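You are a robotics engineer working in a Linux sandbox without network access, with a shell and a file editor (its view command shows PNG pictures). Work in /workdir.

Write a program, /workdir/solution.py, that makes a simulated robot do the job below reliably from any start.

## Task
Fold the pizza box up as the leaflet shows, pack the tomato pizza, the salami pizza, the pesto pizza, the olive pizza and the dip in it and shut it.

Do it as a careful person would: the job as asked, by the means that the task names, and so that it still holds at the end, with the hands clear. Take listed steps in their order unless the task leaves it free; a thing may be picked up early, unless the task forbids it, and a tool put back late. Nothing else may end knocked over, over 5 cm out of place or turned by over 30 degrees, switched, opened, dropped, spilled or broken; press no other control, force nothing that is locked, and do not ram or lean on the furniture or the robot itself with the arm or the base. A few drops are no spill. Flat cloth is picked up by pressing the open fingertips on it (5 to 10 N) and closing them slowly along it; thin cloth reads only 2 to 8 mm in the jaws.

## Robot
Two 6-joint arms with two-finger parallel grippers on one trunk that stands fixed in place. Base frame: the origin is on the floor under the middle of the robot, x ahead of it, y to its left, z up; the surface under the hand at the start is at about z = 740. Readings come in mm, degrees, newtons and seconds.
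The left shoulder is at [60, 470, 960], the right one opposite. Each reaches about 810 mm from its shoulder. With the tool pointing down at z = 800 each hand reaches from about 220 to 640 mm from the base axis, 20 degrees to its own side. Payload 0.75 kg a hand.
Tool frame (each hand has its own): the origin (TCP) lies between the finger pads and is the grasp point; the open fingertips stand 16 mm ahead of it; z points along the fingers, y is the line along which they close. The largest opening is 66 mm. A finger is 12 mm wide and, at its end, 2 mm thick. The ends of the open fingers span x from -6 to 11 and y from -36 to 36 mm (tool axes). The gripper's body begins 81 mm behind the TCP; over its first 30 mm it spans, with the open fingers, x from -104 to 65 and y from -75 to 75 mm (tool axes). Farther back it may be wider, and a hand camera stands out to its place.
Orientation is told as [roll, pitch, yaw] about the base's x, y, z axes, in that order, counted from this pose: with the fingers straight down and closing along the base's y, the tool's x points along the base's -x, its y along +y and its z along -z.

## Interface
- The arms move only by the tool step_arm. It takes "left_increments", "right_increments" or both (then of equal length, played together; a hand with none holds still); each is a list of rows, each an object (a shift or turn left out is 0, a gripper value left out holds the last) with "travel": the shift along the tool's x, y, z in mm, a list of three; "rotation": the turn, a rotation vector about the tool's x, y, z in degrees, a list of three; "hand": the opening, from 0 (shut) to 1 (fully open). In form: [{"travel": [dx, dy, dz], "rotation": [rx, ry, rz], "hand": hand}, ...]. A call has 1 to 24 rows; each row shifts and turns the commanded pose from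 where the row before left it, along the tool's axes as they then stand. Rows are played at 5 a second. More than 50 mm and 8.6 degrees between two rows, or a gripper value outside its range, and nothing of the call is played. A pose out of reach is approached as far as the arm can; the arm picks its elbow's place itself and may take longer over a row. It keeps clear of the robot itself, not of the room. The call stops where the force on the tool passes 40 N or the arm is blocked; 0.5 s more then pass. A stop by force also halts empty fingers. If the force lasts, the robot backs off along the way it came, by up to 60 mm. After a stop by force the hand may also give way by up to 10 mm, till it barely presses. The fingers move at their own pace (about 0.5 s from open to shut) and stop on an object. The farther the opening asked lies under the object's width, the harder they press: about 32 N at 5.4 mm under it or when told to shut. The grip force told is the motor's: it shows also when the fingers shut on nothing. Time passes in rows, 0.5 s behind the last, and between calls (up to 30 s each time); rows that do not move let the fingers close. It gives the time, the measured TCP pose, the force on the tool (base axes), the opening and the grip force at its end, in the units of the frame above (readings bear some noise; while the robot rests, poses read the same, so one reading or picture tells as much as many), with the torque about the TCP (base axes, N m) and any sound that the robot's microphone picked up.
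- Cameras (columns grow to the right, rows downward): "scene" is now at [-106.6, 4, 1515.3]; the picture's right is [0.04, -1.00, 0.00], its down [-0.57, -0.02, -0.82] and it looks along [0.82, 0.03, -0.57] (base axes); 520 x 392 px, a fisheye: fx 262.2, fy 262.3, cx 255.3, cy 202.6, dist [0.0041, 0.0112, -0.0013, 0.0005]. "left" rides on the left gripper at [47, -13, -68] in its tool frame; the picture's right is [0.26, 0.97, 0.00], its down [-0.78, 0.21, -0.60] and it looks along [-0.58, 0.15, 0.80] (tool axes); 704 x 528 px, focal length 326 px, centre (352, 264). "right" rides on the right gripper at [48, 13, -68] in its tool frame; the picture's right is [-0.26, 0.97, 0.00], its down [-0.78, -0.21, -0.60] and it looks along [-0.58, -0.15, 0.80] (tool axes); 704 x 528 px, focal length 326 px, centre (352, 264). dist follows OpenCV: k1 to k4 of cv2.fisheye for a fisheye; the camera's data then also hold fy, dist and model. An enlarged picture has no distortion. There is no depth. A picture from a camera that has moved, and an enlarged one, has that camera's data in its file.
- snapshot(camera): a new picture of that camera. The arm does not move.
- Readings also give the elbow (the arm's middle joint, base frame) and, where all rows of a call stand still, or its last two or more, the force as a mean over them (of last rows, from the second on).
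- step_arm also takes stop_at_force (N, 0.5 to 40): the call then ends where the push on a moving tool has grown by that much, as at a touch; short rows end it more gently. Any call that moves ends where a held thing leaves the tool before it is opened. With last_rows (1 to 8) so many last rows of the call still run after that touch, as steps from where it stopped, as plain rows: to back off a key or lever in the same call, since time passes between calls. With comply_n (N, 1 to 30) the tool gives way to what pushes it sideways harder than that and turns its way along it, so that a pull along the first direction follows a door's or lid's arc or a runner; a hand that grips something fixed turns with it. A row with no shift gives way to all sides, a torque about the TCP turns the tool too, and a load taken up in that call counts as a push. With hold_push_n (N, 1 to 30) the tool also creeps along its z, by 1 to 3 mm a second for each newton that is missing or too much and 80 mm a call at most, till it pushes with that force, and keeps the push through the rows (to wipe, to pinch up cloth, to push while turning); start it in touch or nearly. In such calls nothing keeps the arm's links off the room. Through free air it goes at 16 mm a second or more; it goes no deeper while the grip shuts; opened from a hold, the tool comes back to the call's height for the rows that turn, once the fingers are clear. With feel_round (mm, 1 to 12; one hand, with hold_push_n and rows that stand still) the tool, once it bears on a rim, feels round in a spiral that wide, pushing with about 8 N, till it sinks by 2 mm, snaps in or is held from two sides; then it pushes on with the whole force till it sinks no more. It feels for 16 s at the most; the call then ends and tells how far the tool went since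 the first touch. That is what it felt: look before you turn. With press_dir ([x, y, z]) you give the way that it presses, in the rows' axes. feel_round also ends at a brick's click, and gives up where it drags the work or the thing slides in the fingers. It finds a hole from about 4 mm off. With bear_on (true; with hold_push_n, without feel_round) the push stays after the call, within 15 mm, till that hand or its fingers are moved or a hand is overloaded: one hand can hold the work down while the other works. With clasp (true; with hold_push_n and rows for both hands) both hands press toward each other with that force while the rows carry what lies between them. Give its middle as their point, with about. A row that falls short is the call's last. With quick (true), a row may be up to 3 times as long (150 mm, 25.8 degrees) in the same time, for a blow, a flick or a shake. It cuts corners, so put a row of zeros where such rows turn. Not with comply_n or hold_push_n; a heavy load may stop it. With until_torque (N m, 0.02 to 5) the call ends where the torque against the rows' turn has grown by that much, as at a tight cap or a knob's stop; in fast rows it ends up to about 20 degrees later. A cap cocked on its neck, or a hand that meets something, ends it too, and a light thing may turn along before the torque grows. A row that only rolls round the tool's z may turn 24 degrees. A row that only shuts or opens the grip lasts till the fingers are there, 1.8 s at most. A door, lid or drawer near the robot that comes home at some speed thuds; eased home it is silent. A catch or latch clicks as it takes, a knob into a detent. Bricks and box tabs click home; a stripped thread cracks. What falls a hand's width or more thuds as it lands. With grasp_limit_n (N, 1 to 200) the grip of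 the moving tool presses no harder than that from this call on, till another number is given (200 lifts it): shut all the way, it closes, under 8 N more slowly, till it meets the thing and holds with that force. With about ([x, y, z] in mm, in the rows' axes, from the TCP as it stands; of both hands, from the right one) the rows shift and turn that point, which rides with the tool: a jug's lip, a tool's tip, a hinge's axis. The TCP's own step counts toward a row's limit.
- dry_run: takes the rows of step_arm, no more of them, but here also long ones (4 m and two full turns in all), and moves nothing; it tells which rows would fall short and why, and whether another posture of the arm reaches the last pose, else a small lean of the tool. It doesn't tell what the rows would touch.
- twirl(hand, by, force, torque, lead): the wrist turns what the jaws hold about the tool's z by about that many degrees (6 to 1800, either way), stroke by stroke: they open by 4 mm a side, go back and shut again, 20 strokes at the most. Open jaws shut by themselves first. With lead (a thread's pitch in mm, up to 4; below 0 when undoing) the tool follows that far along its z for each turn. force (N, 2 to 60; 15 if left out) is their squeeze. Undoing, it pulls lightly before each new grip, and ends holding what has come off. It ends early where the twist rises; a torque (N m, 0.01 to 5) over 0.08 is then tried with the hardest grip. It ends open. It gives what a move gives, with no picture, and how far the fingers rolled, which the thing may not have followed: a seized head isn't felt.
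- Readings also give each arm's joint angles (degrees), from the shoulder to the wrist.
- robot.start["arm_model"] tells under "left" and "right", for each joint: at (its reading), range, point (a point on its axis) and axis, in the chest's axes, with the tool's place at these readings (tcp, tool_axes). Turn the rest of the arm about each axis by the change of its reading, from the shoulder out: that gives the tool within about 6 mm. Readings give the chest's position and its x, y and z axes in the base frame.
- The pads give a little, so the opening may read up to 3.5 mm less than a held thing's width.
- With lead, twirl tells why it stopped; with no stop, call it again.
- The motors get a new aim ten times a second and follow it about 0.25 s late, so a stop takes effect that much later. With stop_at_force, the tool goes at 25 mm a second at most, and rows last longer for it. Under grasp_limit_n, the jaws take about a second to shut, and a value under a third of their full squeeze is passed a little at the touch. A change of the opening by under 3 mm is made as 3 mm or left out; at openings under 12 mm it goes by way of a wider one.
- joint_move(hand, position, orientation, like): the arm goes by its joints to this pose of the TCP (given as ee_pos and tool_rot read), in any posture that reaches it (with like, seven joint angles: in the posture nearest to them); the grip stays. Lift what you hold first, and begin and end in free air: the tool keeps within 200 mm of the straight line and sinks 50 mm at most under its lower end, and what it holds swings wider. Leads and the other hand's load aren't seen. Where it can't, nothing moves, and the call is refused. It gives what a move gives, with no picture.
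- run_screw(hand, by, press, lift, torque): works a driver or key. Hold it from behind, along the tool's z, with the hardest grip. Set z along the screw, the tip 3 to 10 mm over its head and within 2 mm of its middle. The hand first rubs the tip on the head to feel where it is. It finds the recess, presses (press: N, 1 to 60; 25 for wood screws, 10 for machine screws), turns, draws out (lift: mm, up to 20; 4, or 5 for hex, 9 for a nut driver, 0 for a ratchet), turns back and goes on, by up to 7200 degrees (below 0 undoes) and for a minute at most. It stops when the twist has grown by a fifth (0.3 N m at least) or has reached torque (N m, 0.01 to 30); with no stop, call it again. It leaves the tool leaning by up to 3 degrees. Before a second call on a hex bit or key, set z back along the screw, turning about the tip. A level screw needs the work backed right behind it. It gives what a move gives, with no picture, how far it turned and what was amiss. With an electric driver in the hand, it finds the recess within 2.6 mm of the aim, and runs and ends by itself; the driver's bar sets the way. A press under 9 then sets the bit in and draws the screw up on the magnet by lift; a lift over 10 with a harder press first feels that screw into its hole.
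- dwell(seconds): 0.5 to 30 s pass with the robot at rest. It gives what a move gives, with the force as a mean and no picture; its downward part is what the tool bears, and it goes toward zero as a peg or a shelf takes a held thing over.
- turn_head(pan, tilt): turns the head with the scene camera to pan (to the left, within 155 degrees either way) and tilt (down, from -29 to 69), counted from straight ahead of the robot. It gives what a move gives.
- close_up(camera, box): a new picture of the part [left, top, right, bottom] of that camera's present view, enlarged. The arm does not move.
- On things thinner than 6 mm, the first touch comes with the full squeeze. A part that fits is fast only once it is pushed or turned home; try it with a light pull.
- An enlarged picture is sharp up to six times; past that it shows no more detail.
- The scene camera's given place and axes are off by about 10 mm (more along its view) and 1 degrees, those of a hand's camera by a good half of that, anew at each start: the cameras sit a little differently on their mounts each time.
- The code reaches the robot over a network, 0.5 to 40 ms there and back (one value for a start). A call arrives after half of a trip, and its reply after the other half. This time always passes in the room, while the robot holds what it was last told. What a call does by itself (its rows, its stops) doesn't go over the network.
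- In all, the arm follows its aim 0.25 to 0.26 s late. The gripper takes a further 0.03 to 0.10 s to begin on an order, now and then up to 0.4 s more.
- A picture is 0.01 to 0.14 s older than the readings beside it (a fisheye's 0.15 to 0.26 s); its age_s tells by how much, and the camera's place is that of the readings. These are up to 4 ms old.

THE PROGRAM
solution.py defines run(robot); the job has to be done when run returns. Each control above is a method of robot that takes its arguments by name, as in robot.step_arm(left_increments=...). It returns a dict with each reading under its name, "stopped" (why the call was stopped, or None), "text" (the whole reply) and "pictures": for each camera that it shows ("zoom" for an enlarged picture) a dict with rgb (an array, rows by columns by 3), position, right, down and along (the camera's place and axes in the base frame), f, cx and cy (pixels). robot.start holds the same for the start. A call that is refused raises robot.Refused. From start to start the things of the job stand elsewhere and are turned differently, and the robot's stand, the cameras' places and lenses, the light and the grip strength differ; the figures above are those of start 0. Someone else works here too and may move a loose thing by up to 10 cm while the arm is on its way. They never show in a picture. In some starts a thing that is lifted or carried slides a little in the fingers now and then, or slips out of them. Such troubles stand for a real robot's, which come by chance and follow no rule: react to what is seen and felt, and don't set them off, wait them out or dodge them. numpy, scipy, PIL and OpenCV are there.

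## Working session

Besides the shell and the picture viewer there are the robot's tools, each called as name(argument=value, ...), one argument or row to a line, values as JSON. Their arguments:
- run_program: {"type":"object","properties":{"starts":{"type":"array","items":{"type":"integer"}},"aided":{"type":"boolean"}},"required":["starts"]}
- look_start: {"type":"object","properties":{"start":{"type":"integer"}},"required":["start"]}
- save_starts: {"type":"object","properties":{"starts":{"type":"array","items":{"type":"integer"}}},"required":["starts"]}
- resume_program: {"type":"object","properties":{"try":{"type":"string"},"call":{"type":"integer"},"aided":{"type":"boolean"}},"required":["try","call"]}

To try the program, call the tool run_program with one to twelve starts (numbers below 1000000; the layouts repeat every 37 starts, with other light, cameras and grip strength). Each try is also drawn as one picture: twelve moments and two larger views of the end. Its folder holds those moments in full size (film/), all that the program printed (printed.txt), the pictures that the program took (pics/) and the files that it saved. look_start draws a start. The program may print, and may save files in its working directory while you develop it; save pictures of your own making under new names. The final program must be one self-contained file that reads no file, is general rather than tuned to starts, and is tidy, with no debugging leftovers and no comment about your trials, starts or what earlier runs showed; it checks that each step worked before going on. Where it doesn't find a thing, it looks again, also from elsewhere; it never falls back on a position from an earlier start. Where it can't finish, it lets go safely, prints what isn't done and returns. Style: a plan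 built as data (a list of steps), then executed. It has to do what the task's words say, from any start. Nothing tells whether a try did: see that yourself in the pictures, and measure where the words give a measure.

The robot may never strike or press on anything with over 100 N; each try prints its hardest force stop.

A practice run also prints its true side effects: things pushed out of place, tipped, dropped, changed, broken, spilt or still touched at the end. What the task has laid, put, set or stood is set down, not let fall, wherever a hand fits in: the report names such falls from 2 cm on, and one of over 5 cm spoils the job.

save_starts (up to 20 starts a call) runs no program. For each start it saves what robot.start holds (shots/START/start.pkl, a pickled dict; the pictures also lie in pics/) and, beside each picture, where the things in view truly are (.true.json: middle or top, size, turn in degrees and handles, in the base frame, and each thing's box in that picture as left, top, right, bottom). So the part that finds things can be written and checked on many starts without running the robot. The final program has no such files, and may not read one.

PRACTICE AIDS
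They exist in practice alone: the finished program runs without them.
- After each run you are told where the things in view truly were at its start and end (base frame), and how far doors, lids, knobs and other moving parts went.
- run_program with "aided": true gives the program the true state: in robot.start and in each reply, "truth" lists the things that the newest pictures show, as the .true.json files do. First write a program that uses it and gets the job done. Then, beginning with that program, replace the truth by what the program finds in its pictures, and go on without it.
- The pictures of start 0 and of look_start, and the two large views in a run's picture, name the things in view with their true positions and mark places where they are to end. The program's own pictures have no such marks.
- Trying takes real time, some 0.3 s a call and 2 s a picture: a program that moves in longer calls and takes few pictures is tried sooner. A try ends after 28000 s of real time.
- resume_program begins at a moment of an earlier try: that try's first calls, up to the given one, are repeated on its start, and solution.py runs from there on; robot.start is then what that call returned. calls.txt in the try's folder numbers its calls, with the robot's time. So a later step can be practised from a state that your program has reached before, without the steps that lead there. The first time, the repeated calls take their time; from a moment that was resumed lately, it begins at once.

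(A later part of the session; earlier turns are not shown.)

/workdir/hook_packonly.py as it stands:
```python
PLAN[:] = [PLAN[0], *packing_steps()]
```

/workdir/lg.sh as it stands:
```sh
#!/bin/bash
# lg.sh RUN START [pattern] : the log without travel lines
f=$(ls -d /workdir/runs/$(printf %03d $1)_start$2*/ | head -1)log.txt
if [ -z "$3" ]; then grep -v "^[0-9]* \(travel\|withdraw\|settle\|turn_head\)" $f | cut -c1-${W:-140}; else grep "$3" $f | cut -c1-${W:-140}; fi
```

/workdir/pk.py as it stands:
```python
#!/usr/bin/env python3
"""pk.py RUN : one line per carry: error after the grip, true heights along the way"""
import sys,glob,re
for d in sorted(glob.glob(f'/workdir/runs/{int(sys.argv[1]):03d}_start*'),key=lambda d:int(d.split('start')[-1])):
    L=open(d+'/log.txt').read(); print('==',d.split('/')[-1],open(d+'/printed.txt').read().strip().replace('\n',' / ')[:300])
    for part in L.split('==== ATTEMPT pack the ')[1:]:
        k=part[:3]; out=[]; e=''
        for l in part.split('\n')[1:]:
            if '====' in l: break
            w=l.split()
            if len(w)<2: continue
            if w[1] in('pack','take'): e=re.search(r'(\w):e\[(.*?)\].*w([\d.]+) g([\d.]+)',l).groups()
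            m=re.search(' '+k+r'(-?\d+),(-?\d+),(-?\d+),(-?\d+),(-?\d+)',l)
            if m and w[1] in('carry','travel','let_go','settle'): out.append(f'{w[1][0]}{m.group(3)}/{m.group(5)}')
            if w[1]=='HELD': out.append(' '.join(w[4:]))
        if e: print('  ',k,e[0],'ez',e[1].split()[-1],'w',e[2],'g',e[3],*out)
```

```bash
cd /workdir/src; wc -l *.py; cat g_packing.py
```

```text
   212 a_geometry.py
   190 b_servo.py
   417 c_vision.py
   342 d_cell.py
   504 e_folding.py
   125 f_lid.py
   304 g_packing.py
   124 h_shutting.py
   104 z_plan.py
  2322 total
from f_lid import *


# ---------------------------------------------------------------------------- finding the food

LYING = (0.01, 0.01, 20, 20, 20, 0.01)
# From where a hand's camera overlooks the table: the hand, its place and how far it points ahead.
OVERLOOKS = [('right', (290, -70, 960), 0), ('right', (450, -230, 960), 15), ('left', (450, 150, 1000), 15), ('left', (320, 200, 1020), 0)]


def resting(cell, frame):
    """The frame set level on what is under it."""
    (x, y), (edge, slope, right_end, left_end) = frame[:2, 3], cell.board
    on_board = right_end < y < left_end and 0 < x - edge - slope * y < 90
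    return pose(rz(yaw_of(frame)), [x, y, TABLE + 3 if cell.in_box(frame) else BOARD if on_board else TABLE])


def match(cell, food, view, frame, reach, loose):
    """The frame within reach of this one at which the view is most like the food, and the likeness."""
    for within in (reach, 14):
        frame = food.search(view, resting(cell, frame)[:3, 3], within)
    return food.fit(view, frame, loose, food.expected(view, frame))


def spot(cell, name, view, near, reach, loose=LYING):
    """Where the view shows this food, or None. The dip is taken to stand upright unless it clearly lies on its side."""
    frame, likeness = match(cell, FOOD[name], view, near, reach, loose)
    if FOOD[name].round and likeness < 0.88:
        lying, rival = match(cell, TOPPLED_DIP, view, near, reach, loose)
        if rival > max(likeness + 0.12, 0.72):
            return lying @ TOPPLED_DIP.tub
    return frame if likeness > 0.66 else None


def toppled(frame):
    return frame[2, 2] < 0.5


def food_views(cell):
    """Views of the box, of the board and, from the hands, of what the head can't see: each with its middle and reach."""
    edge, slope, right_end, left_end = cell.board
    y = (right_end + left_end) / 2
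    box, board = (cell.box.frame, [100, 100], 100), (shift(edge + slope * y, y, BOARD), [120, 330], 330)
    for frame, half, reach in ([box] if cell.notes.get('packing') else []) + [board]:
        yield cell.head_view(apply(frame, level_grid(half, 20)).reshape(-1, 3)), frame, reach
        cell.withdraw(*SIDE, to=PARKED)
    yield cell.table_view(), shift(420, 0, TABLE), 420
    for hand, place, ahead in OVERLOOKS:
        cell.travel(hand, pose(ry(-ahead) @ DOWN, place))
        view = cell.hand_view(hand)
        cell.withdraw(hand, to=PARKED)
        yield view, shift(place[0] + 50, place[1], TABLE), 250


def find_food(cell):
    """Looks for the food that has been handled or lies in the box, till all of it is found."""
    cell.food = {name: frame for name, frame in cell.food.items() if not cell.in_box(frame)}
    views = food_views(cell)
    while len(cell.food) < len(FOOD) and (sight := next(views, None)):
        found = {name: spot(cell, name, *sight) for name in FOOD if name not in cell.food}
        cell.food.update({name: frame for name, frame in found.items() if frame is not None})


# ---------------------------------------------------------------------------- packing

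SLOTS = [(u, v) for v in (51, -43) for u in (46, -46)]
MIDDLE = np.array([0, 4, 3])
GENTLE = 4  # a grip that leaves no dent


def packed(cell, name):
    """It lies in the box, clear of where the flap will come, and a pizza leaves room for the dip."""
    if name not in cell.food or toppled(cell.food[name]):
        return False
    food, frame = FOOD[name], inv(cell.box.frame) @ cell.food[name]
    u, v, _ = apply(frame, [[*(food.half * corner), 0] for corner in product((1, -1), repeat=2)]).T
    in_the_way = food.distance(frame, MIDDLE[None])[0] < 18 and not ('dip' in cell.food and cell.in_box(cell.food['dip']))
    return abs(u).max() < 86 and -82 < v.min() < v.max() < 92 and not in_the_way


def free_slots(cell, name, hand):
    """Where in the box this food may go, nearest to the hand first: a free corner, or for the dip the widest gap."""
    def gaps(points):
        return np.min([np.full(len(points), 99)] + [FOOD[other].distance(inv(cell.box.frame) @ frame, points)
                                                   for other, frame in cell.food.items() if other != name], axis=0)

    if FOOD[name].round:
        points = MIDDLE + level_grid((12, 12), 0.5).reshape(-1, 3)
        return [points[np.argmax(gaps(points) - 0.1 * norm(points - MIDDLE, axis=1))][:2]]
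    return [slot for slot in SLOTS[::-SIDE[hand]] if gaps(np.array([[*slot, 3]]))[0] > 18]


# How a hand holds food: which way its camera faces, how far it leans along the food's x, the point (x, z) of the food
# that is between the pads, and how far it is skewed and tipped to the side when it closes.
Grip = namedtuple('Grip', 'hand face lean x z skew tip', defaults=(0, 0))


def holding(food, grip):
    """The tool's pose in the food's frame."""
    R = rz(grip.skew) @ rx(grip.tip) @ ry(grip.lean) @ axes(-EZ, grip.face * EY)
    return tool_at(R, [grip.x, 0, grip.z], TIP - (16 if food.round else 6.5) * EZ)


def taking(food, frame, grip):
    """The poses from which the hand looks at the food, comes down and grips."""
    T = frame @ holding(food, grip)
    return [up(back(T, 70), 35), up(T, 30), T]


def slot_frame(cell, slot, hand):
    return cell.box.frame @ pose(rz(-90 * SIDE[hand]), [*slot, 3])


def most_lean(slot, hand):
    """How far a hand may lean in the box without meeting the wall at its own end."""
    return 8 if slot[1] * SIDE[hand] < -25 else 22


def inward(cell, food, slot):
    """The ways across and along the box that lead from a pizza's slot toward the middle."""
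    return (cell.box.frame[:3, :2] * -np.sign(slot) * (not food.round)).T


def laying(cell, food, slot, grip):
    """The poses that lower the food to a slot.

    The hand leans less than it may have to at the board, and the food rights itself as it lands. A pizza is also tipped
    toward the middle, so that the outer finger clears the side wall.
    """
    frame, (across, along) = slot_frame(cell, slot, grip.hand), inward(cell, food, slot)
    tipped = about(frame[:3, 3] + food.half[1] * across, np.cross(EZ, across), 10)
    T = tipped @ frame @ holding(food, grip._replace(lean=min(grip.lean, most_lean(slot, grip.hand)), skew=0, tip=0))
    return [shift(*(d * (across + along) + dz * EZ)) @ T for d, dz in ((8, 75), (5, 26), (0, 15), (0, 0))]


def facing(frame, hand, turns):
    """The food's frame turned by one of these angles, in the order in which its x points best at the hand's shoulder."""
    frames = [frame @ pose(rz(turn), ZERO) for turn in turns]
    return sorted(frames, key=lambda frame: -frame[:3, 0] @ (shoulder(hand) - frame[:3, 3]))


def spare(cell, hand, poses, width, allowance=0):
    """The least that the arm's range and the hand's surroundings leave to spare in these poses."""
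    reach = margin(hand, [cell.arms[hand].as_read(T) for T in poses])
    return reach if reach < 0 else min(reach, min(cell.clearance(hand, T, width) for T in poses) + allowance)


def jaws(cell, frame):
    """How far the fingers are open as they come down round food that lies here."""
    return 61 if cell.in_box(frame) else OPEN


def plan_grip(cell, name, frame, hands):
    """The food's frame, the grip and the slot: the squarest and most upright way that leaves room enough, or else the most."""
    food, options, inside = FOOD[name], [], cell.in_box(frame)
    tweaks = [(0, 0, 0), (6, 0, 0), (0, 0, 4), (6, 0, 4), *product((6, 14), (10, 15), (4, 7))]
    if food.round or inside:
        tweaks = [(0, 0, tip) for tip in ((0,) if food.round else (0, 9))]
    for hand, face, lean in product(hands, (1, -1), (8, 15, 22, 28, 34, 39, 45)):
        if inside and lean > most_lean(apply(inv(cell.box.frame), frame[:3, 3]), hand):
            continue
        grip, slots = Grip(hand, face, lean, 0, 24 if food.round else 10.5), free_slots(cell, name, hand)
        if inside:
            slots = sorted(slots, key=lambda slot: norm(slot_frame(cell, slot, hand)[:2, 3] - frame[:2, 3]))[:1]
        rooms = [(min(spare(cell, hand, laying(cell, food, slot, grip), 49, 8), 3), slot) for slot in slots]
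        room, slot = max(rooms, key=lambda option: option[0], default=(-99, None))
        for turned in facing(frame, hand, range(0, 360, 30))[:6] if food.round else facing(frame, hand, (0, 180))[:1]:
            s = np.sign(apply(inv(turned), cell.box.frame[:3, 3] if inside else shoulder(hand))[1])
            options += [(abs(lean - 13) + x + 3 * skew + 2 * abs(tip), room, turned, grip._replace(x=x, skew=s * skew, tip=-s * tip), slot)
                        for x, skew, tip in tweaks if skew or lean < 45]
    best, plan = -3.5 if inside else -8, None
    for _, room, turned, grip, slot in sorted(options, key=lambda option: option[0]):
        if room > best + 0.5:
            poses = taking(food, turned, grip)
            room = min(room, spare(cell, grip.hand, poses + [up(poses[-1], dz) for dz in (44, 60)], jaws(cell, frame), 1 + abs(grip.tip) / 4))
        if room > best + 0.5:
            best, plan = room, (turned, grip, slot)
    if plan is None:
        raise Trouble(f'no hand can take the {name}')
    return plan


def stand_up(cell, hand, tub):
    """The shut fingertips tip the toppled dip back on to its bottom, pushing high on its lid. Tells where it should then be."""
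    frame = tub @ inv(TOPPLED_DIP.tub)
    (x, y, _), way = shoulder(hand) - frame[:3, 3], [(-32, 75), (-32, 38), (18, 38), (18, 75)]
    strokes = [[tool_at(rz(atand(y, x)) @ ry(lean) @ axes(-EZ, face * EY), apply(frame, [along, 0, z])) for along, z in way]
               for lean in (10, 20, 30, 38) for face in (1, -1)]
    poses = max(strokes, key=lambda poses: min(spare(cell, hand, poses, 0), 4))
    if spare(cell, hand, poses, 0) < -3:
        raise Trouble('the dip lies on its side where no finger gets at it')
    cell.travel(hand, poses[0], 0)
    cell.move(hand, poses[1:2], mm=15, within=2)
    cell.move(hand, poses[2:], mm=6)
    return frame @ shift(27, 0, 0)


def close_in(cell, name):
    """Brings an open hand round the food, going by a last look from that hand."""
    food, frame = FOOD[name], cell.food.pop(name, None)
    for _ in range(3):
        if frame is None:
            break
        turned, grip, slot = plan_grip(cell, name, resting(cell, frame), SIDE)
        cell.withdraw(OTHER[grip.hand])
        cell.travel(grip.hand, taking(food, turned, grip)[0], jaws(cell, frame), squeeze=200)
        before, frame = frame, spot(cell, name, cell.hand_view(grip.hand), frame, 120, (2, 2, 20, 20, 20, 4))
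        if frame is not None and toppled(frame):
            frame = stand_up(cell, grip.hand, frame)
        elif frame is not None and norm(frame[:3, 3] - before[:3, 3]) < 20:
            yaw = yaw_of(turned) if food.round else yaw_of(facing(frame, grip.hand, (0, 180))[0])
            turned, grip, slot = plan_grip(cell, name, pose(rz(yaw), frame[:3, 3]), [grip.hand])
            poses = taking(food, turned, grip)
            cell.travel(grip.hand, poses[0])
            cell.move(grip.hand, poses[1:], mm=15, within=1.5)
            return turned, grip, slot
    raise Trouble(f'the {name} is not where it was')


def as_held(cell, food, grip, gripped):
    """The grip as the hand's camera shows it, for the food may have slid in the fingers since it looked as in `gripped`."""
    arm = cell.arms[grip.hand]
    view, frame = cell.hand_view(grip.hand), arm.tool() @ arm.load
    fits = [food.fit(view, frame @ shift(x, 0, 0), (2, 10, 2, 10, 1, 4), gripped) for x in (0, -7, 7, -14, 14)]
    slid, likeness = max(fits, key=lambda fit: fit[1])
    x, _, z = apply(inv(slid) @ frame, [grip.x, 0, grip.z])
    return grip._replace(x=x, z=max(z, grip.z - 2)) if likeness > 0.8 else grip


def holds_food(arm):
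    return 33 < arm.width < 58


def let_go(cell, hand, room=ZERO):
    """Opens the fingers a little, mostly toward the side that has room, and lifts them out."""
    arm = cell.arms[hand]
    T, arm.load = shift(*(2.5 * room)) @ arm.goal, None
    cell.play({hand: [Row(T, min(arm.width + 11, OPEN), ZERO)] * 3}, squeeze=200)
    cell.move(hand, [up(T, 16), up(back(T, 50), 30)], mm=15)


def shove(cell, hand, frame, goal):
    """Slides the food in the fingers from its frame to the goal."""
    T = inv(frame) @ cell.arms[hand].goal
    shares = np.linspace(0, 1, steps_between(frame, goal, 3, 3) + 1)
    cell.play({hand: [Row(between(frame, goal, t) @ T) for t in shares]}, GENTLE, carrying=True)


def nudge(cell, hand, frame):
    """Draws the food in the fingers a little nearer and turns it toward the arm, as far as the wrist's range allows."""
    arm, (x, y, _) = cell.arms[hand], apply(inv(frame), shoulder(hand))
    goals = [frame @ pose(rz(share * np.clip(atand(y, x), -35, 35)), 8 * unit([x, y, 0])) for share in (1, 0.6, 0.3, 0)]
    ranges = [min(margin(hand, [arm.as_read(T) for T in (arm.goal, goal @ inv(frame) @ arm.goal)]), 2) for goal in goals]
    shove(cell, hand, frame, goals[int(np.argmax(ranges))])


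def carry(cell, name, grip, slot):
    """Lifts the food in the fingers and lowers it into its slot. If the way there fails, it is put back."""
    food, hand, careful = FOOD[name], grip.hand, dict(squeeze=GENTLE, carrying=True)
    arm = cell.arms[hand]
    home, arm.load = arm.goal, inv(holding(food, grip))
    gripped = food.looks(cell.hand_view(hand), arm.tool() @ arm.load)
    try:
        cell.move(hand, [up(home, 4), up(home, 12), up(home, 50)], mm=15, **careful)
        cell.travel(hand, laying(cell, food, slot, grip)[0], **careful)
        cell.confirm()
        poses = laying(cell, food, slot, as_held(cell, food, grip, gripped))
        if not holds_food(arm):
            raise Trouble(f'the {name} has slipped out of the fingers')
        cell.move(hand, poses[:-1], mm=15, within=1.2, **careful)
        cell.move(hand, poses[-1:], mm=4, **careful)
    except Trouble:
        cell.play({hand: [Row(arm.goal, 0)] * 8}, GENTLE)
        if holds_food(arm):
            cell.travel(hand, up(home, 40), squeeze=GENTLE)
            cell.move(hand, [home], mm=8, squeeze=GENTLE)
            let_go(cell, hand)
        raise
    finally:
        arm.load = None


def pack(names, cell):
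    """Takes the first of these that is not yet packed a stage farther.

    A pizza too far off for a square grip is first turned toward the arm, and one that lies near its slot is slid there.
    """
    name = next(name for name in names if not packed(cell, name))
    food, cell.notes['packing'] = FOOD[name], True
    frame, grip, slot = close_in(cell, name)
    hand, arm, goal = grip.hand, cell.arms[grip.hand], slot_frame(cell, slot, grip.hand)
    arm.sense = np.zeros(6)  # joints that are still urged on would creep while the fingers close
    for rows in (1, 4):
        cell.play({hand: [Row(arm.goal, 0)] * rows}, GENTLE)
    if not holds_food(arm) or arm.error()[2] > 5:
        raise Trouble(f'the {name} is not well in the fingers')
    if grip.skew:
        nudge(cell, hand, frame)
        return let_go(cell, hand)
    if steps_between(frame, goal, 25, 25) == 1 and not food.round:
        shove(cell, hand, frame, up(goal, frame[2, 3] - goal[2, 3]))
    else:
        carry(cell, name, grip._replace(tip=0), slot)
    let_go(cell, hand, inward(cell, food, slot)[0])
```

```bash
cd /workdir/src; cat b_servo.py; cat z_plan.py
```

```text
from a_geometry import *


# ---------------------------------------------------------------------------- driving soft joints

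OPEN = 66.0
STIFFNESS = np.array([2.9, 3.4, 6.7, 1.1, 2.4, 1.0])  # N m per degree
# Degrees that each joint sags: per N m of the upper arm, the forearm, the hand's length and its width, and always.
SAG = np.array([[0, 0, 0, 0, 0], [0.336, 0.223, 0.253, -0.033, 0.1], [0, 0.076, -0.05, 0.02, 0.14],
                [0, 0, 0.45, -0.02, -0.03], [0, 0, 0.3, -0.03, 0], [0, 0, 0, -0.13, 0.03]])
# Degrees that friction holds each joint back: always, and per N m of load.
FRICTION = np.array([[0.11, 0], [0.4, 0.107], [0.37, 0], [0.12, 0], [0.21, 0], [0.12, 0]])

# One fifth of a second of motion: where the tool shall be, the opening, and the force it shall exert. None keeps the last.
Row = namedtuple('Row', 'pose width push', defaults=(None, None))


def sag_and_friction(hand, q):
    T, points, spins = chain(hand, q)
    levers = np.array([points[2] - points[1], points[3] - points[2], 100 * T[:3, 2], 100 * T[:3, 0]])
    torques = spins @ np.cross(levers, [0, 0, -0.0098]).T
    torques[2:, 0] = torques[3:, 1] = 0
    return (SAG[:, :4] * torques).sum(1) + SAG[:, 4], FRICTION[:, 0] + FRICTION[:, 1] * abs(torques @ [1.9, 1.3, 1, -0.15])


class Arm:
    """One arm: how its readings map to the room, and what it has been told."""

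    def __init__(self, hand, reply):
        self.hand, self.offsets, self.base, self.mount = hand, np.zeros(6), np.eye(4), None
        self.load = None  # the frame of the food that it holds, in the tool's
        self.read(reply)
        self.restart(self.reading, known=False)

    def read(self, reply):
        R = Rotation.from_euler('xyz', reply[self.hand + '_tool_rot'], degrees=True).as_matrix() @ DOWN
        self.reading = pose(R, reply[self.hand + '_ee_pos'])
        angles = np.delete(reply[self.hand + '_joint angles'], 2)
        exact = inverse(self.hand, self.reading, angles)
        self.q = exact if exact is not None and abs(exact - angles).max() < 3 else angles
        self.width, self.squeeze = reply[self.hand + '_width'], reply[self.hand + '_grasp_force']
        self.force = np.array(reply[self.hand + '_force'])

    def restart(self, command, known):
        """Take the arm to have this command; after a stop it is known only roughly."""
        self.command, self.known, self.aimed, self.goal = command, known, self.q.copy(), self.tool()
        self.sense, self.lead, self.push = np.zeros(6), np.zeros(6), ZERO

    def tool(self):
        """Where the tool truly is."""
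        return self.base @ forward(self.hand, self.q + self.offsets)

    def error(self):
        return apply(self.tool(), TIP) - apply(self.goal, TIP)

    def joints(self, T):
        q = inverse(self.hand, inv(self.base) @ T, self.aimed + self.offsets)
        if q is None:
            raise Trouble(f'out of the {self.hand} hand\'s reach')
        return q - self.offsets

    def as_read(self, T):
        """What the readings tell when the tool is truly at T."""
        q = inverse(self.hand, inv(self.base) @ T)
        return T if q is None else forward(self.hand, q - self.offsets)

    def aim(self, T, push):
        """The command that brings the tool to T against sag and friction and makes it push."""
        q = self.joints(T)
        if push is not None:
            self.push = np.array(push, float)
        _, points, spins = chain(self.hand, q)
        lead = np.cross(spins, apply(T, TIP) - points) @ self.push / 1000 / STIFFNESS
        # Friction keeps its last sense in free air. Under a firm push it fades as soon as a joint stands.
        if norm(self.push) > 9:
            self.sense = 0.85 * np.clip((q - self.aimed) / 0.1, -1, 1)
        else:
            self.sense = np.clip(self.sense + (q - self.aimed + 0.3 * (lead - self.lead)) / 0.04, -1, 1)
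        self.aimed, self.lead, self.goal = q, lead, T
        sag, friction = sag_and_friction(self.hand, q)
        return forward(self.hand, q + lead + self.sense * friction - sag)


def line(start, poses, width=None, push=ZERO, mm=25, degrees=7):
    """Rows that lead straight from pose to pose."""
    rows = []
    for T in poses:
        n = steps_between(start, T, mm, degrees)
        rows += [Row(between(start, T, (i + 1) / n), width, push) for i in range(n)]
        start = T
    return rows


class Body:
    """The robot's controls, with both arms kept track of."""

    def __init__(self, robot):
        self.robot, self.clicks = robot, 0
        self.arms = {hand: Arm(hand, robot.start) for hand in SIDE}

    def call(self, name, **arguments):
        try:
            reply = getattr(self.robot, name)(**arguments)
        except self.robot.Refused as refusal:
            raise Trouble(f'{name} was refused: {refusal}') from None
        if 'left_ee_pos' in reply:
            for arm in self.arms.values():
                arm.read(reply)
        self.clicks += sum(text.count('click') for text in reply['text'].split('\n') if text.startswith('heard'))
        return reply

    def wait(self, seconds):
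        self.call('dwell', seconds=seconds)

    def increments(self, paths):
        """The paths as step_arm takes them, and for each of its rows the path's row that it serves."""
        rows, serves = {hand: [] for hand in paths}, []
        for i in range(max(map(len, paths.values()))):
            moves, n = {}, 1
            for hand, path in paths.items():
                arm, row = self.arms[hand], path[min(i, len(path) - 1)]
                before, pushed = arm.command, norm(arm.push)
                if i < len(path):
                    arm.command = arm.aim(row.pose, row.push)
                moves[hand] = before, arm.command, row.width
                n = max(n, steps_between(before, arm.command, 48, 8.4), int(np.ceil((norm(arm.push) - pushed) / 4.1)))
            for hand, (A, B, width) in moves.items():
                for k in range(n):
                    step = inv(between(A, B, k / n)) @ between(A, B, (k + 1) / n)
                    grip = {} if width is None else {'hand': float(np.clip(width / OPEN, 0, 1))}
                    rows[hand].append({'travel': step[:3, 3].tolist(), 'rotation': rotation_vector(step[:3, :3]).tolist(), **grip})
            serves += [i] * n
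        return rows, serves

    def play(self, paths, squeeze=None, carrying=False):
        """Plays rows for one hand or both. Card that slips from the jaws ends nothing, unless it was being carried."""
        for hand, path in paths.items():
            for row in path:
                self.arms[hand].joints(row.pose)
        rows, serves = self.increments(paths)
        size = -(-len(serves) // -(-len(serves) // 24))
        limit = {} if squeeze is None else {'grasp_limit_n': squeeze}
        for i in range(0, len(serves), size):
            reply = self.call('step_arm', **{hand + '_increments': part[i:i + size] for hand, part in rows.items()}, **limit)
            why = reply['stopped'] or ' '.join(text for text in reply['text'].split('\n') if 'out of reach' in text)
            if why:
                pressing = {hand: [Row(arm.goal, None, arm.push)] for hand, arm in self.arms.items() if arm.push.any()}
                self.lose_track(SIDE if reply['stopped'] else paths)
                if carrying or 'held thing' not in why:
                    raise Trouble(why)
                done = serves[min(i + int(why.split()[3]), len(serves)) - 1]
                return self.play({**pressing, **{hand: path[min(done, len(path) - 1):] for hand, path in paths.items()}}, squeeze)

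    def lose_track(self, hands):
        """After a stop both arms are held up where they are, and press no more."""
        for hand in hands:
            arm = self.arms[hand]
            arm.restart(forward(hand, arm.q - sag_and_friction(hand, arm.q)[0]), known=False)

    def regain_track(self, hand):
        """A joint move to where the arm is makes its command known again. It must be in free air."""
        arm = self.arms[hand]
        T = arm.reading
        angles = Rotation.from_matrix(T[:3, :3] @ DOWN).as_euler('xyz', degrees=True)
        self.call('joint_move', hand=hand, position=T[:3, 3].tolist(), orientation=angles.tolist(), like=np.insert(arm.q, 2, 0).tolist())
        arm.restart(T, known=True)

    def move(self, hand, poses, width=None, within=None, mm=25, **options):
        """Through free air, straight from pose to pose; with `within`, till the fingertips are that near to the last."""
        self.play({hand: line(self.arms[hand].goal, poses, width, mm=mm)}, **options)
        if within:
            self.settle(hand, within, **options)

    def move_both(self, poses, width=None):
        """Both hands in step, each through its poses."""
        paths = {hand: [] for hand in poses}
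        for stage in zip(*poses.values()):
            starts = [paths[hand][-1].pose if paths[hand] else self.arms[hand].goal for hand in poses]
            n = max(steps_between(A, B, 25, 7) for A, B in zip(starts, stage))
            for hand, A, B in zip(poses, starts, stage):
                paths[hand] += [Row(between(A, B, (i + 1) / n), width, ZERO) for i in range(n)]
        self.play(paths)

    def settle(self, hand, within, **options):
        """Nudges the joints that are off and lets the others rest."""
        arm = self.arms[hand]
        for _ in range(3):
            if norm(arm.error()) > within:
                arm.sense = np.clip((arm.aimed - arm.q) / 0.25, -1, 1)
                self.play({hand: [Row(arm.goal)]}, **options)
from h_shutting import *


# ---------------------------------------------------------------------------- the plan

# A step is tried until `done`, at most `tries` times. Before each go the box is put in `place`; after it,
# the creases in `watch` are measured, group by group, within the ranges given, and `check` looks at the rest.
Step = namedtuple('Step', 'name done act place watch tries check', defaults=(None, (), 4, None))


def reached(least, *creases):
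    return lambda cell: sum(cell.box.angles[name] for name in creases) >= least


def central(needs):
    return Place(358, -32, 2, 30, needs)


def side_steps():
    sides = {'far': FAR_SIDE, 'near': NEAR_SIDE}
    for side, hinge in sides.items():
        yield Step(f'raise the {side} side', reached(56, side + ' side'), partial(lift_panel, hinge),
                   central(partial(lifting_needs, hinge)), [{side + ' side': (0, 95)}], 12)
    for side, hinge in sides.items():
        watch = [{side + ' side': (45, 110)}] + [{f'{side} {end} ear': (-60, 10)} for end in ('front', 'back')]
        yield Step(f'square the {side} side', reached(87, side + ' side'), partial(square_side, hinge),
                   central(partial(squaring_needs, hinge)), watch, 8)
    for end, side in product(('front', 'back'), sides):
        name = f'{side} {end} ear'
        yield Step(f'fold in the {name}', reached(86.5, name), partial(fold_ear, side, end),
                   central(partial(ear_needs, side, end)), [{side + ' side': (75, 105)}, {name: (-60, 115)}])


def front_steps():
    walls = [{'front wall': (0, 100)}, {'wall top': (0, 100), 'inner wall': (0, 115)}]
    yield Step('lift the inner wall', reached(14, *INNER_WALL.creases), partial(lift_panel, INNER_WALL),
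               central(partial(lifting_needs, INNER_WALL)), [{'inner wall': (0, 70)}], 6)
    yield Step('raise the front wall', reached(38, 'front wall'), raise_front_wall,
               central(raising_needs), [{'front wall': (0, 80), 'inner wall': (0, 60)}])
    yield Step('roll the inner wall in and lock its tabs', locked, lock_front_wall, central(rolling_needs), walls, 5)


def lid_steps():
    lid = {'back wall': (0, 100), 'lid': (-20, 40)}
    yield Step('lift the flap', reached(18, 'flap'), partial(lift_panel, FLAP),
               Place(358, -128, 2, 12, partial(lifting_needs, FLAP)), [{'flap': (0, 70)}], 6)
    yield Step('raise the back wall and the lid', reached(24, 'back wall'), raise_lid, central(lid_needs), [lid, {'flap': (0, 70)}])
    for side, yaw in (('far', 0), ('near', -10)):
        yield Step(f'fold in the {side} wing', reached(87, side + ' wing'), partial(fold_wing, side), Place(358, -32, yaw, 30, partial(wing_needs, side)),
                   [{'back wall': (15, 80)}, {side + ' wing': (-10, 115)}, {'flap': (-15, 45)}], 6)
    yield Step('fold the flap', reached(38, 'flap'), fold_flap, Place(358, -32, -4, 30, flap_needs), [{'back wall': (15, 80)}, {'flap': (-15, 90)}])


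def all_packed(names, cell):
    return all(packed(cell, name) for name in names)


def packing_steps():
    place = Place(338, -35, 4, 25, lambda cell: [])
    yield Step('find the food', lambda cell: len(cell.food) == len(FOOD), lambda cell: None, place, check=find_food)
    for i, name in enumerate(FOOD):
        names = list(FOOD)[:i + 1]
        yield Step(f'pack the {name}', partial(all_packed, names), partial(pack, names), place, tries=7, check=find_food)


PLAN = [Step('find the blank and learn the robot\'s errors', lambda cell: cell.board is not None, Cell.calibrate, tries=3),
        *side_steps(), *front_steps(), *lid_steps(), *packing_steps(),
        Step('shut the box', is_shut, shut, Place(338, -35, 4, 30, shutting_needs), [{'back wall': (25, 95), 'lid': (-5, 100)}, {'flap': (20, 100)}])]


def attempt(cell, step):
    """One go at a step, and a look at what came of it."""
    cell.felt = ()
    try:
        if step.place:
            put_in_place(cell, step.place)
        step.act(cell)
        cell.withdraw(*SIDE)
    except Trouble as trouble:
        print(f'{step.name}: {trouble}')
        cell.recover()
    if cell.board:
        cell.look(step.watch, SIDE)
    if step.check:
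        step.check(cell)


def carry_out(cell, step):
    for _ in range(step.tries):
        if not step.done(cell):
            attempt(cell, step)
    return step.done(cell)


def run(robot):
    cell, to_do = Cell(robot), list(PLAN)
    try:
        while to_do and carry_out(cell, to_do[0]):
            to_do.pop(0)
    except Trouble as trouble:
        print(f'{to_do[0].name}: {trouble}')
        with suppress(Trouble):
            cell.recover()
    print('Not done: ' + '; '.join(step.name for step in to_do) if to_do else 'The box is folded, packed and shut.')
```

```bash
cd /workdir/src; cat d_cell.py; cat hook_topple.py; cat hook_packonly.py
```

```text
from b_servo import *
from c_vision import *


# ---------------------------------------------------------------------------- the work place

PARKED = {hand: pose(DOWN, [260, -400 * s, 980]) for hand, s in SIDE.items()}
WATCHING = {'left': pose(rz(-90) @ DOWN, [330, 330, 1000]), 'right': pose(rz(90) @ DOWN, [330, -310, 920])}
HEAD_POSES = [(0, 50), (20, 45), (-20, 45)]
DECK_X, DECK_Z = 174.0, 836.0  # the hands must keep beyond or above this edge of the robot's stand
CLUTTER_Y, CLUTTER_Z = -385.0, 845.0  # the like for other people's things on the right of the table
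BOARD = TABLE + 10
# Looks at the flat blank that tell an arm's errors: the point (u, v), the tool's tilt about x and y, its yaw and the distance.
SURVEY = {
    'left': [(60, 100, 0, 0, 90, 170), (0, 280, -45, 0, -45, 260), (60, 100, 30, -30, -90, 260), (60, 0, -45, 0, 90, 260),
             (-60, 200, 0, 45, -90, 260), (60, 280, 0, -30, -90, 210), (60, 100, -30, 30, -135, 260), (0, 200, 30, 0, 0, 210),
             (60, 200, 0, -45, 180, 210), (60, 280, -30, 30, -135, 260)],
    'right': [(60, 0, 0, 0, 180, 260), (60, -150, 45, 0, -135, 210), (60, -80, -30, -30, 90, 260), (-60, -80, 0, 45, 90, 260),
              (60, 100, 20, -20, 45, 260), (0, -80, -30, -30, 180, 210), (0, 0, 45, 0, 45, 260), (60, 0, 30, 30, -45, 210),
              (60, -150, 0, -45, 180, 210), (60, -80, 45, 0, 180, 260)]}
USUAL_PLACE = on_table(325, -50, 0)
LOAD_BALLS = [(x, y, 10) for x in (-22, 0, 22) for y in (-16, 16)]


def hand_balls(hand, T, width):
    """Balls that stand for the fingers, the gripper and the forearm: their middles and radii."""
    finger = [(2.5, 1.5, 13, 3.5), (2.5, 4, 4, 6.5), (2, 7.5, -10, 10), (1, 12, -30, 15), (0, 15, -58, 21)]
    balls = [(x, s * (y + width / 2), z, r) for x, y, z, r in finger for s in (1, -1)]
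    balls += [(0, y, -88, 23) for y in (-58, -20, 20, 58)] + [(52, 14 * SIDE[hand], -82, 18), (-92, 0, -118, 30), (-52, 0, -108, 25)]
    balls = np.array(balls + [(0, 0, z, 38) for z in (-125, -165, -205)], float)
    middles, q = apply(T, balls[:, :3]), inverse(hand, T)
    if q is None:
        return middles, balls[:, 3]
    elbow, wrist = chain(hand, q)[1][2:4]
    return np.vstack([middles, np.linspace(wrist, elbow, 7)]), np.append(balls[:, 3], [40] * 7)


def hands_apart(hand, T, width, other_pose, other_width):
    """How far the two hands and forearms keep from each other."""
    (middles, radii), (others, their_radii) = hand_balls(hand, T, width), hand_balls(OTHER[hand], other_pose, other_width)
    return (norm(middles[:, None] - others, axis=2) - their_radii - radii[:, None]).min()


def off_deck(points):
    return outside(points[:, 0] - DECK_X, points[:, 2] - DECK_Z)


class Cell(Body):
    """The robot with what it knows of its own errors, the box, the board and the food."""

    def __init__(self, robot):
        super().__init__(robot)
        self.box, self.board, self.food = Box(USUAL_PLACE), None, {}
        self.head, self.head_mount, self.scene, self.notes = None, np.eye(4), None, {}
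        self.felt = ()  # the creases whose angles the fingers have just felt

    # ------------------------------------------------------------------------ moving about

    def in_box(self, frame):
        return abs(apply(inv(self.box.frame), frame[:3, 3])[:2]).max() < 88

    def slid_to(self, goal):
        """Notes that the box has been slid, and what is in it."""
        move = goal @ inv(self.box.frame)
        self.food = {name: move @ frame if self.in_box(frame) else frame for name, frame in self.food.items()}
        self.box = Box(goal, self.box.angles)

    def free_space(self, points, food=None):
        """How far each point is from the things on the right of the table, the board, and the food as given or anywhere on it."""
        x, y, z = points.T
        gaps = [outside(y - CLUTTER_Y, z - CLUTTER_Z)]
        if self.board:
            edge, slope, right_end, left_end = self.board
            before, beside = edge + slope * y - x, np.maximum(right_end - y, y - left_end)
            gaps.append(outside(before, beside, z - BOARD))
            gaps += [FOOD[name].distance(frame, points) for name, frame in food.items()] if food else [outside(before + 4, beside, z - BOARD - 28)]
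        return np.min(gaps, axis=0)

    def clearance(self, hand, T, width):
        """How far the hand and forearm keep from the box, the table, the other hand and all else."""
        middles, radii = hand_balls(hand, T, width)
        other, load = self.arms[OTHER[hand]], self.arms[hand].load
        if load is not None:
            middles, radii = np.vstack([middles, apply(T @ load, LOAD_BALLS)]), np.append(radii, [12] * len(LOAD_BALLS))
        others, their_radii = hand_balls(other.hand, other.tool(), other.width)
        apart = (norm(middles[:, None] - others, axis=2) - their_radii).min(1) - 10
        gaps = [self.box.distance(middles), middles[:, 2] - TABLE, self.free_space(middles, self.food), off_deck(middles), apart]
        return (np.min(gaps, axis=0) - radii).min()

    def ease(self, hand, poses, width):
        """How much is to spare in these poses, of the arm's range and of the space around the box."""
        told = [self.arms[hand].as_read(T) for T in poses]
        spare = [margin(hand, told) - 2]
        for T, command in zip(poses, told):
            middles, radii = hand_balls(hand, T, width)
            pushing = apply(shift(-4, 0, -30) @ command @ inv(T), middles)
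            spare.append((np.minimum(self.free_space(middles), off_deck(pushing)) - radii).min())
        return min(spare)

    def route(self, hand, T, height):
        """Poses that lead to T at no less than this height, with the wrist turning by its joints on the way across."""
        arm = self.arms[hand]
        A, B = (up(P, max(height - P[2, 3], 0)) for P in (arm.goal, T))
        a, b = inverse(hand, inv(arm.base) @ A, arm.aimed), inverse(hand, inv(arm.base) @ B)
        if a is None or b is None:
            return None
        n = int(max(norm(B[:3, 3] - A[:3, 3]) / 35, abs(b - a).max() / 8)) + 1
        across = [pose((arm.base @ forward(hand, a + t * (b - a)))[:3, :3], A[:3, 3] + t * (B[:3, 3] - A[:3, 3]))
                  for t in np.arange(1, n + 1) / n]
        poses = [row.pose for row in line(arm.goal, [A])] + across + [row.pose for row in line(B, [T])]
        return poses if all(inverse(hand, inv(arm.base) @ P) is not None for P in poses) else None

    def travel(self, hand, T, width=None, **options):
        """To T by the lowest route that keeps clear of things."""
        arm, best = self.arms[hand], (-np.inf, None)
        opening = arm.width if width is None else width
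        wanted = min(15, self.clearance(hand, arm.goal, opening) - 1, self.clearance(hand, T, opening) - 1)
        for height in (0, 835, 870, 910, 960, 1010):
            poses = self.route(hand, T, height)
            if poses:
                best = max(best, (min(self.clearance(hand, P, opening) for P in poses), poses), key=lambda option: option[0])
            if best[0] >= wanted:
                break
        if best[1] is None:
            raise Trouble(f'the {hand} hand has no way there')
        self.play({hand: [Row(P, width, ZERO) for P in best[1]]}, **options)

    def withdraw(self, *hands, to=WATCHING):
        """The hands go where they hide little and their cameras face the box."""
        for hand in hands:
            if not np.allclose(self.arms[hand].goal, to[hand]) or self.arms[hand].width < OPEN - 2:
                self.travel(hand, to[hand])
                self.play({hand: [Row(to[hand], OPEN)]}, squeeze=200)
            if not self.arms[hand].known:
                self.regain_track(hand)
                self.move(hand, [to[hand]])

    def back_out(self, hand):
        """Unless it is shut, the hand opens wide, away from its lower finger, and backs out the way that is most clear.

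        A fingertip that lies slantwise on the card is first stood up a little, lest it take the card along.
        """
        arm = self.arms[hand]
        T, widths = arm.tool(), span(arm.width, OPEN if arm.width > 1 else 0, 8)
        upper = np.clip(2 * T[2, 1], -1, 1)
        tip = apply(T, TIP - [0, upper * arm.width / 2, 0])
        poses, push = [T @ shift(0, upper * (width - arm.width) / 2, 0) for width in widths], ZERO
        if tip[2] < TABLE + 8 and abs(T[2, 1]) > 0.5:
            poses, push = poses + [about(tip, np.cross(T[:3, 2], -EZ), angle) @ poses[-1] for angle in (5, 10)], -3 * EZ
        opening, T = [Row(P, width, push) for P, width in zip(poses + poses[-1:], [None, *widths, None, None])], poses[-1]
        exits = [up(back(T, d), dz) for d, dz in ((60, 0), (45, 35), (0, 60))]
        exits = [P for P in exits if margin(hand, [arm.as_read(P)]) > -10] or exits[-1:]
        out = max(exits, key=lambda P: sum(min(self.clearance(hand, between(T, P, t), widths[-1]), 10) for t in (0.2, 0.5, 1)))
        self.play({hand: opening + line(T, [out], mm=15)}, squeeze=200)

    def recover(self):
        """After trouble both hands get clear and withdraw. One that holds the box down goes last."""
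        for _ in range(4):
            with suppress(Trouble):
                for arm in sorted(self.arms.values(), key=lambda arm: -arm.width):
                    if self.clearance(arm.hand, arm.tool(), arm.width) < 25:
                        self.back_out(arm.hand)
                return self.withdraw(*SIDE)
        raise Trouble('the hands do not get clear')

    # ------------------------------------------------------------------------ looking

    def turn_head(self, pan, tilt):
        if self.head != (pan, tilt):
            self.call('turn_head', pan=pan, tilt=tilt)
            self.wait(2.5)
            self.head, self.scene = (pan, tilt), self.call('snapshot', camera='scene')['pictures']['scene']

    def head_view(self, points, border=8):
        """A close-up of the part of the head's view that holds these points."""
        q = apply(inv(stated_camera(self.scene) @ self.head_mount), points)
        r = np.hypot(q[:, 0], q[:, 1])
        xy = [self.scene['cx'], self.scene['cy']] + self.scene['f'] * q[:, :2] * (np.arctan2(r, q[:, 2]) / (r + 1e-6))[:, None]
        part = np.clip([xy.min(0) - border, xy.max(0) + border], 0, [519, 391])
        picture = self.call('close_up', camera='scene', box=[int(x) for x in part.ravel()])['pictures']['zoom']
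        return View(picture, stated_camera(picture) @ self.head_mount)

    def hand_view(self, hand):
        picture = self.call('snapshot', camera=hand)['pictures'][hand]
        return View(picture, self.arms[hand].tool() @ self.arms[hand].mount)

    def table_view(self):
        return self.head_view([[x, y, TABLE] for x in (200, 660) for y in (-430, 450)], border=0)

    def fit_box(self, views, watched, reach):
        """Fits the box near where it was. `watched` lists groups of creases, with their ranges, that may have turned."""
        steady = ~carried_by(watched)
        box = search_place(views, self.box, reach, reach / 4, np.clip(reach / 5, 3, 10), steady)
        box = Fit(views, box, ON_TABLE, radii=(8, 5, 3) if reach > 30 else (4, 2.5), among=steady).box
        for i, group in enumerate(watched):
            group = {name: box.angles[name] + np.array([-20, 20]) if name in self.felt else limits for name, limits in group.items()}
            box = search_angles(views, box, group, carried_by([group]) & ~carried_by(watched[i + 1:]))
        creases = {name: 5 if any(name in group for group in watched) else 1 for name in CREASES if abs(box.angles[name]) > 3}
        return Fit(views, box, (0.01, 0.01, 1, 3, 3, 0.01), creases, radii=(3, 2, 1.5, 1.5))

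    def look(self, watched=(), hands=()):
        """Measures the box anew; where it isn't found, with more cameras, farther about and with the head turned."""
        views = [self.head_view(self.box.edges())] + [self.hand_view(hand) for hand in hands]
        fit = self.fit_box(views, watched, 15)
        for head in HEAD_POSES:
            if fit.sound(70):
                break
            self.turn_head(*head)
            views = [self.table_view()] + [self.hand_view(hand) for hand in SIDE]
            self.turn_head(*HEAD_POSES[0])
            fit = max([self.fit_box(views, watched, reach) for reach in (15, 130)], key=lambda f: f.matched.sum() - 3 * f.missing.sum())
        if fit.matched.sum() < 50:
            raise Trouble('the box is not to be seen')
        self.box = fit.box
        return fit

    def confirm(self, *hands):
        """A last look before a hand closes in. The box may have shifted a little, but not been moved away."""
        before = self.box.frame
        self.look(hands=hands)
        if norm(apply(self.box.frame, [[0, -150, 0], [0, 250, 0]]) - apply(before, [[0, -150, 0], [0, 250, 0]]), axis=1).max() > 14:
            raise Trouble('the box has been moved')

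    # ------------------------------------------------------------------------ learning the robot's errors

    def sight_blank(self):
        """The blank as the head's stated pose has it."""
        for head in HEAD_POSES:
            self.turn_head(*head)
            view = self.table_view()
            rough = Fit([view], search_place([view], Box(USUAL_PLACE), 170, 42, 10), (0.01, 0.01, 10, 20, 20, 0.01), radii=(15, 10, 6, 4)).box
            if Fit([view], rough, (0.7, 0.7, 2, 30, 30, 15)).sound(90):
                return rough
        raise Trouble('the flat blank is not to be seen')

    def survey_pose(self, hand, look):
        """The pose for one look of the survey, shifted toward the usual place as far as the arm needs."""
        u, v, tilt_x, tilt_y, yaw, distance = look
        R = rotation([tilt_x, tilt_y, 0]) @ rz(yaw) @ DOWN
        for share in (1, 0.75, 0.5, 0.25, 0):
            T = tool_at(R, apply(between(USUAL_PLACE, self.box.frame, share), [u, v, 0]),
                        apply(self.arms[hand].mount, [0, -0.25 * distance, distance]))
            if margin(hand, [T]) > 14 and 250 < T[0, 3] < 500 and T[1, 3] * SIDE[hand] < 300 and back(T, 130)[0, 3] > 190:
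                break
        return T

    def survey(self, hand):
        """Pictures of the blank from many postures, each with the arm's reading."""
        arm, sightings = self.arms[hand], []
        poses = [self.survey_pose(hand, look) for look in SURVEY[hand]]
        while poses:
            self.travel(hand, poses.pop(int(np.argmin([abs(inverse(hand, T) - arm.aimed).max() for T in poses]))))
            sightings.append(Sighting(arm, self.call('snapshot', camera=hand)['pictures'][hand], self.box))
        self.withdraw(hand, to=PARKED)
        return sightings

    def calibrate(self):
        """Learns the errors of both arms and all cameras from the flat blank, and where that lies."""
        for hand, arm in self.arms.items():
            self.regain_track(hand)
            arm.offsets, arm.base, self.head_mount = np.zeros(6), np.eye(4), np.eye(4)
            arm.mount = inv(arm.reading) @ stated_camera(self.call('snapshot', camera=hand)['pictures'][hand])
        self.withdraw(*SIDE, to=PARKED)
        self.box = self.sight_blank()
        sightings = self.survey('left') + self.survey('right')
        self.turn_head(*HEAD_POSES[0])
        edges = self.box.edges()
        views = [self.head_view(edges[part]) for part in (EDGE_POINTS[:, 1] < 100, EDGE_POINTS[:, 1] > 60)]
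        seen = Fit(views, self.box, (0.7, 0.7, 2, 30, 30, 15), radii=(10, 6, 4, 3, 2, 1.5, 1.5))
        if not seen.sound(120):
            raise Trouble('the blank was moved during the survey')
        errors = solve_errors(sightings, self.box.frame)
        self.box = Box(on_table(*errors[:3]))
        for hand, arm in self.arms.items():
            arm.offsets, arm.base, askew = arm_errors(hand, errors)
            arm.mount, arm.goal = arm.mount @ askew, arm.tool()
        self.head_mount = inv(views[0].camera) @ self.box.frame @ inv(seen.box.frame) @ views[0].camera
        self.board = find_board(self.table_view())


def arm_errors(hand, errors):
    """From the solved vector: the joints' offsets, the shoulder's misplacement and the hand camera's."""
    own, root = errors[3:].reshape(2, 18)[list(SIDE).index(hand)], shift(*shoulder(hand))
    return own[:6], root @ twist(own[6:12]) @ inv(root), twist(own[12:])


class Sighting:
    """One hand camera's picture of the flat blank, and where that lies as seen from the camera."""

    def __init__(self, arm, picture, box):
        self.hand, self.picture, self.q, self.mount = arm.hand, picture, arm.q, arm.mount
        view = View(picture, arm.tool() @ arm.mount)
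        self.measure(view, search_place([view], box, 72, 10, 8), (3, 3, 5, 30, 30, 12), (20, 14, 10, 7, 5, 3, 2, 1.5, 1.5))

    def measure(self, view, box, loose, radii):
        fit = Fit([view], box, loose, radii=radii)
        self.seen, self.sound = inv(view.camera) @ fit.box.frame, fit.sound(60)
        tool = inv(self.mount @ self.seen)
        carry = np.kron(np.eye(2), tool[:3, :3])
        carry[3:, :3] = np.radians(np.cross(tool[:3, 3], tool[:3, :3].T).T)
        play = carry @ np.diag([0.12] * 3 + [0.35] * 3) ** 2 @ carry.T
        self.weight = np.linalg.cholesky(inv(inv(fit.information + 1e-4 * np.eye(6)) + play)).T

    def camera(self, errors):
        offsets, base, askew = arm_errors(self.hand, errors)
        return base @ forward(self.hand, self.q + offsets) @ self.mount @ askew

    def misfit(self, errors):
        return self.weight @ twist_of(inv(self.camera(errors) @ self.seen) @ on_table(*errors[:3]))


def solve_errors(sightings, rough):
    """The blank's place and both arms' errors that agree best with all sightings."""
    doubt = np.tile([2] * 6 + [0.3] * 3 + [2] * 3 + [0.6] * 3 + [4, 4, 7], 2)

    def solve(start, loss):
        misfits = lambda x: np.concatenate([s.misfit(x) for s in sightings if s.sound] + [x[3:] / doubt])
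        return least_squares(misfits, start, loss=loss, f_scale=2.5, max_nfev=15).x

    errors = solve(solve(np.r_[rough[:2, 3], yaw_of(rough), np.zeros(36)], 'soft_l1'), 'cauchy')
    for s in sightings:
        s.measure(View(s.picture, s.camera(errors)), Box(on_table(*errors[:3])), (1, 1, 1, 4, 4, 4), (5, 3, 2, 1.5, 1.5))
    errors = solve(errors, 'cauchy')
    for hand in SIDE:
        if sum(s.sound and norm(s.misfit(errors)) < 5 for s in sightings if s.hand == hand) < 7:
            raise Trouble(f'the {hand} hand\'s pictures of the blank do not agree')
    return errors


def find_board(view):
    """The foot of the dark board's near edge: x at y = 0, its slope, and the y of both its ends."""
    corner, half = np.array([410, -450]), np.array([100, 430])
    green = view.colours(shift(*(corner + half), TABLE), level_grid(half, 1))[..., 1]
    dark = green[25:] < 0.52 * np.minimum(green[:-25], np.nanmedian(green[:60]))
    y = np.flatnonzero(dark.any(0))
    x, y = dark.argmax(0)[y] + 25 + corner[0], y + corner[1]
    lines = [(slope, np.histogram(x - slope * y, np.arange(430, 620, 3))) for slope in np.arange(-0.2, 0.2, 0.005)]
    slope, (counts, bins) = max(lines, key=lambda option: option[1][0].max())
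    on = abs(x - slope * y - bins[counts.argmax()] - 1.5) < 3
    if on.sum() < 200:
        raise Trouble('the board is not to be seen')
    return (*np.polyfit(y[on], x[on], 1)[::-1], *np.percentile(y[on], [0.5, 99.5]))cat: hook_topple.py: No such file or directory
cat: hook_packonly.py: No such file or directory
```

```bash
cd /workdir/src; cat dev/footer.py; cat lg.sh pk.py fin.py; ls ../runs | tail -20
```

```text
114_start84
114_start86
114_start88
114_start93
115_start111
115_start112
115_start113
115_start114
115_start115
115_start116
115_start117
115_start38
115_start81
115_start86
116_start111
116_start113
116_start118
116_start121
116_start38
116_start86cat: dev/footer.py: No such file or directory
cat: lg.sh: No such file or directory
cat: pk.py: No such file or directory
cat: fin.py: No such file or directory
```

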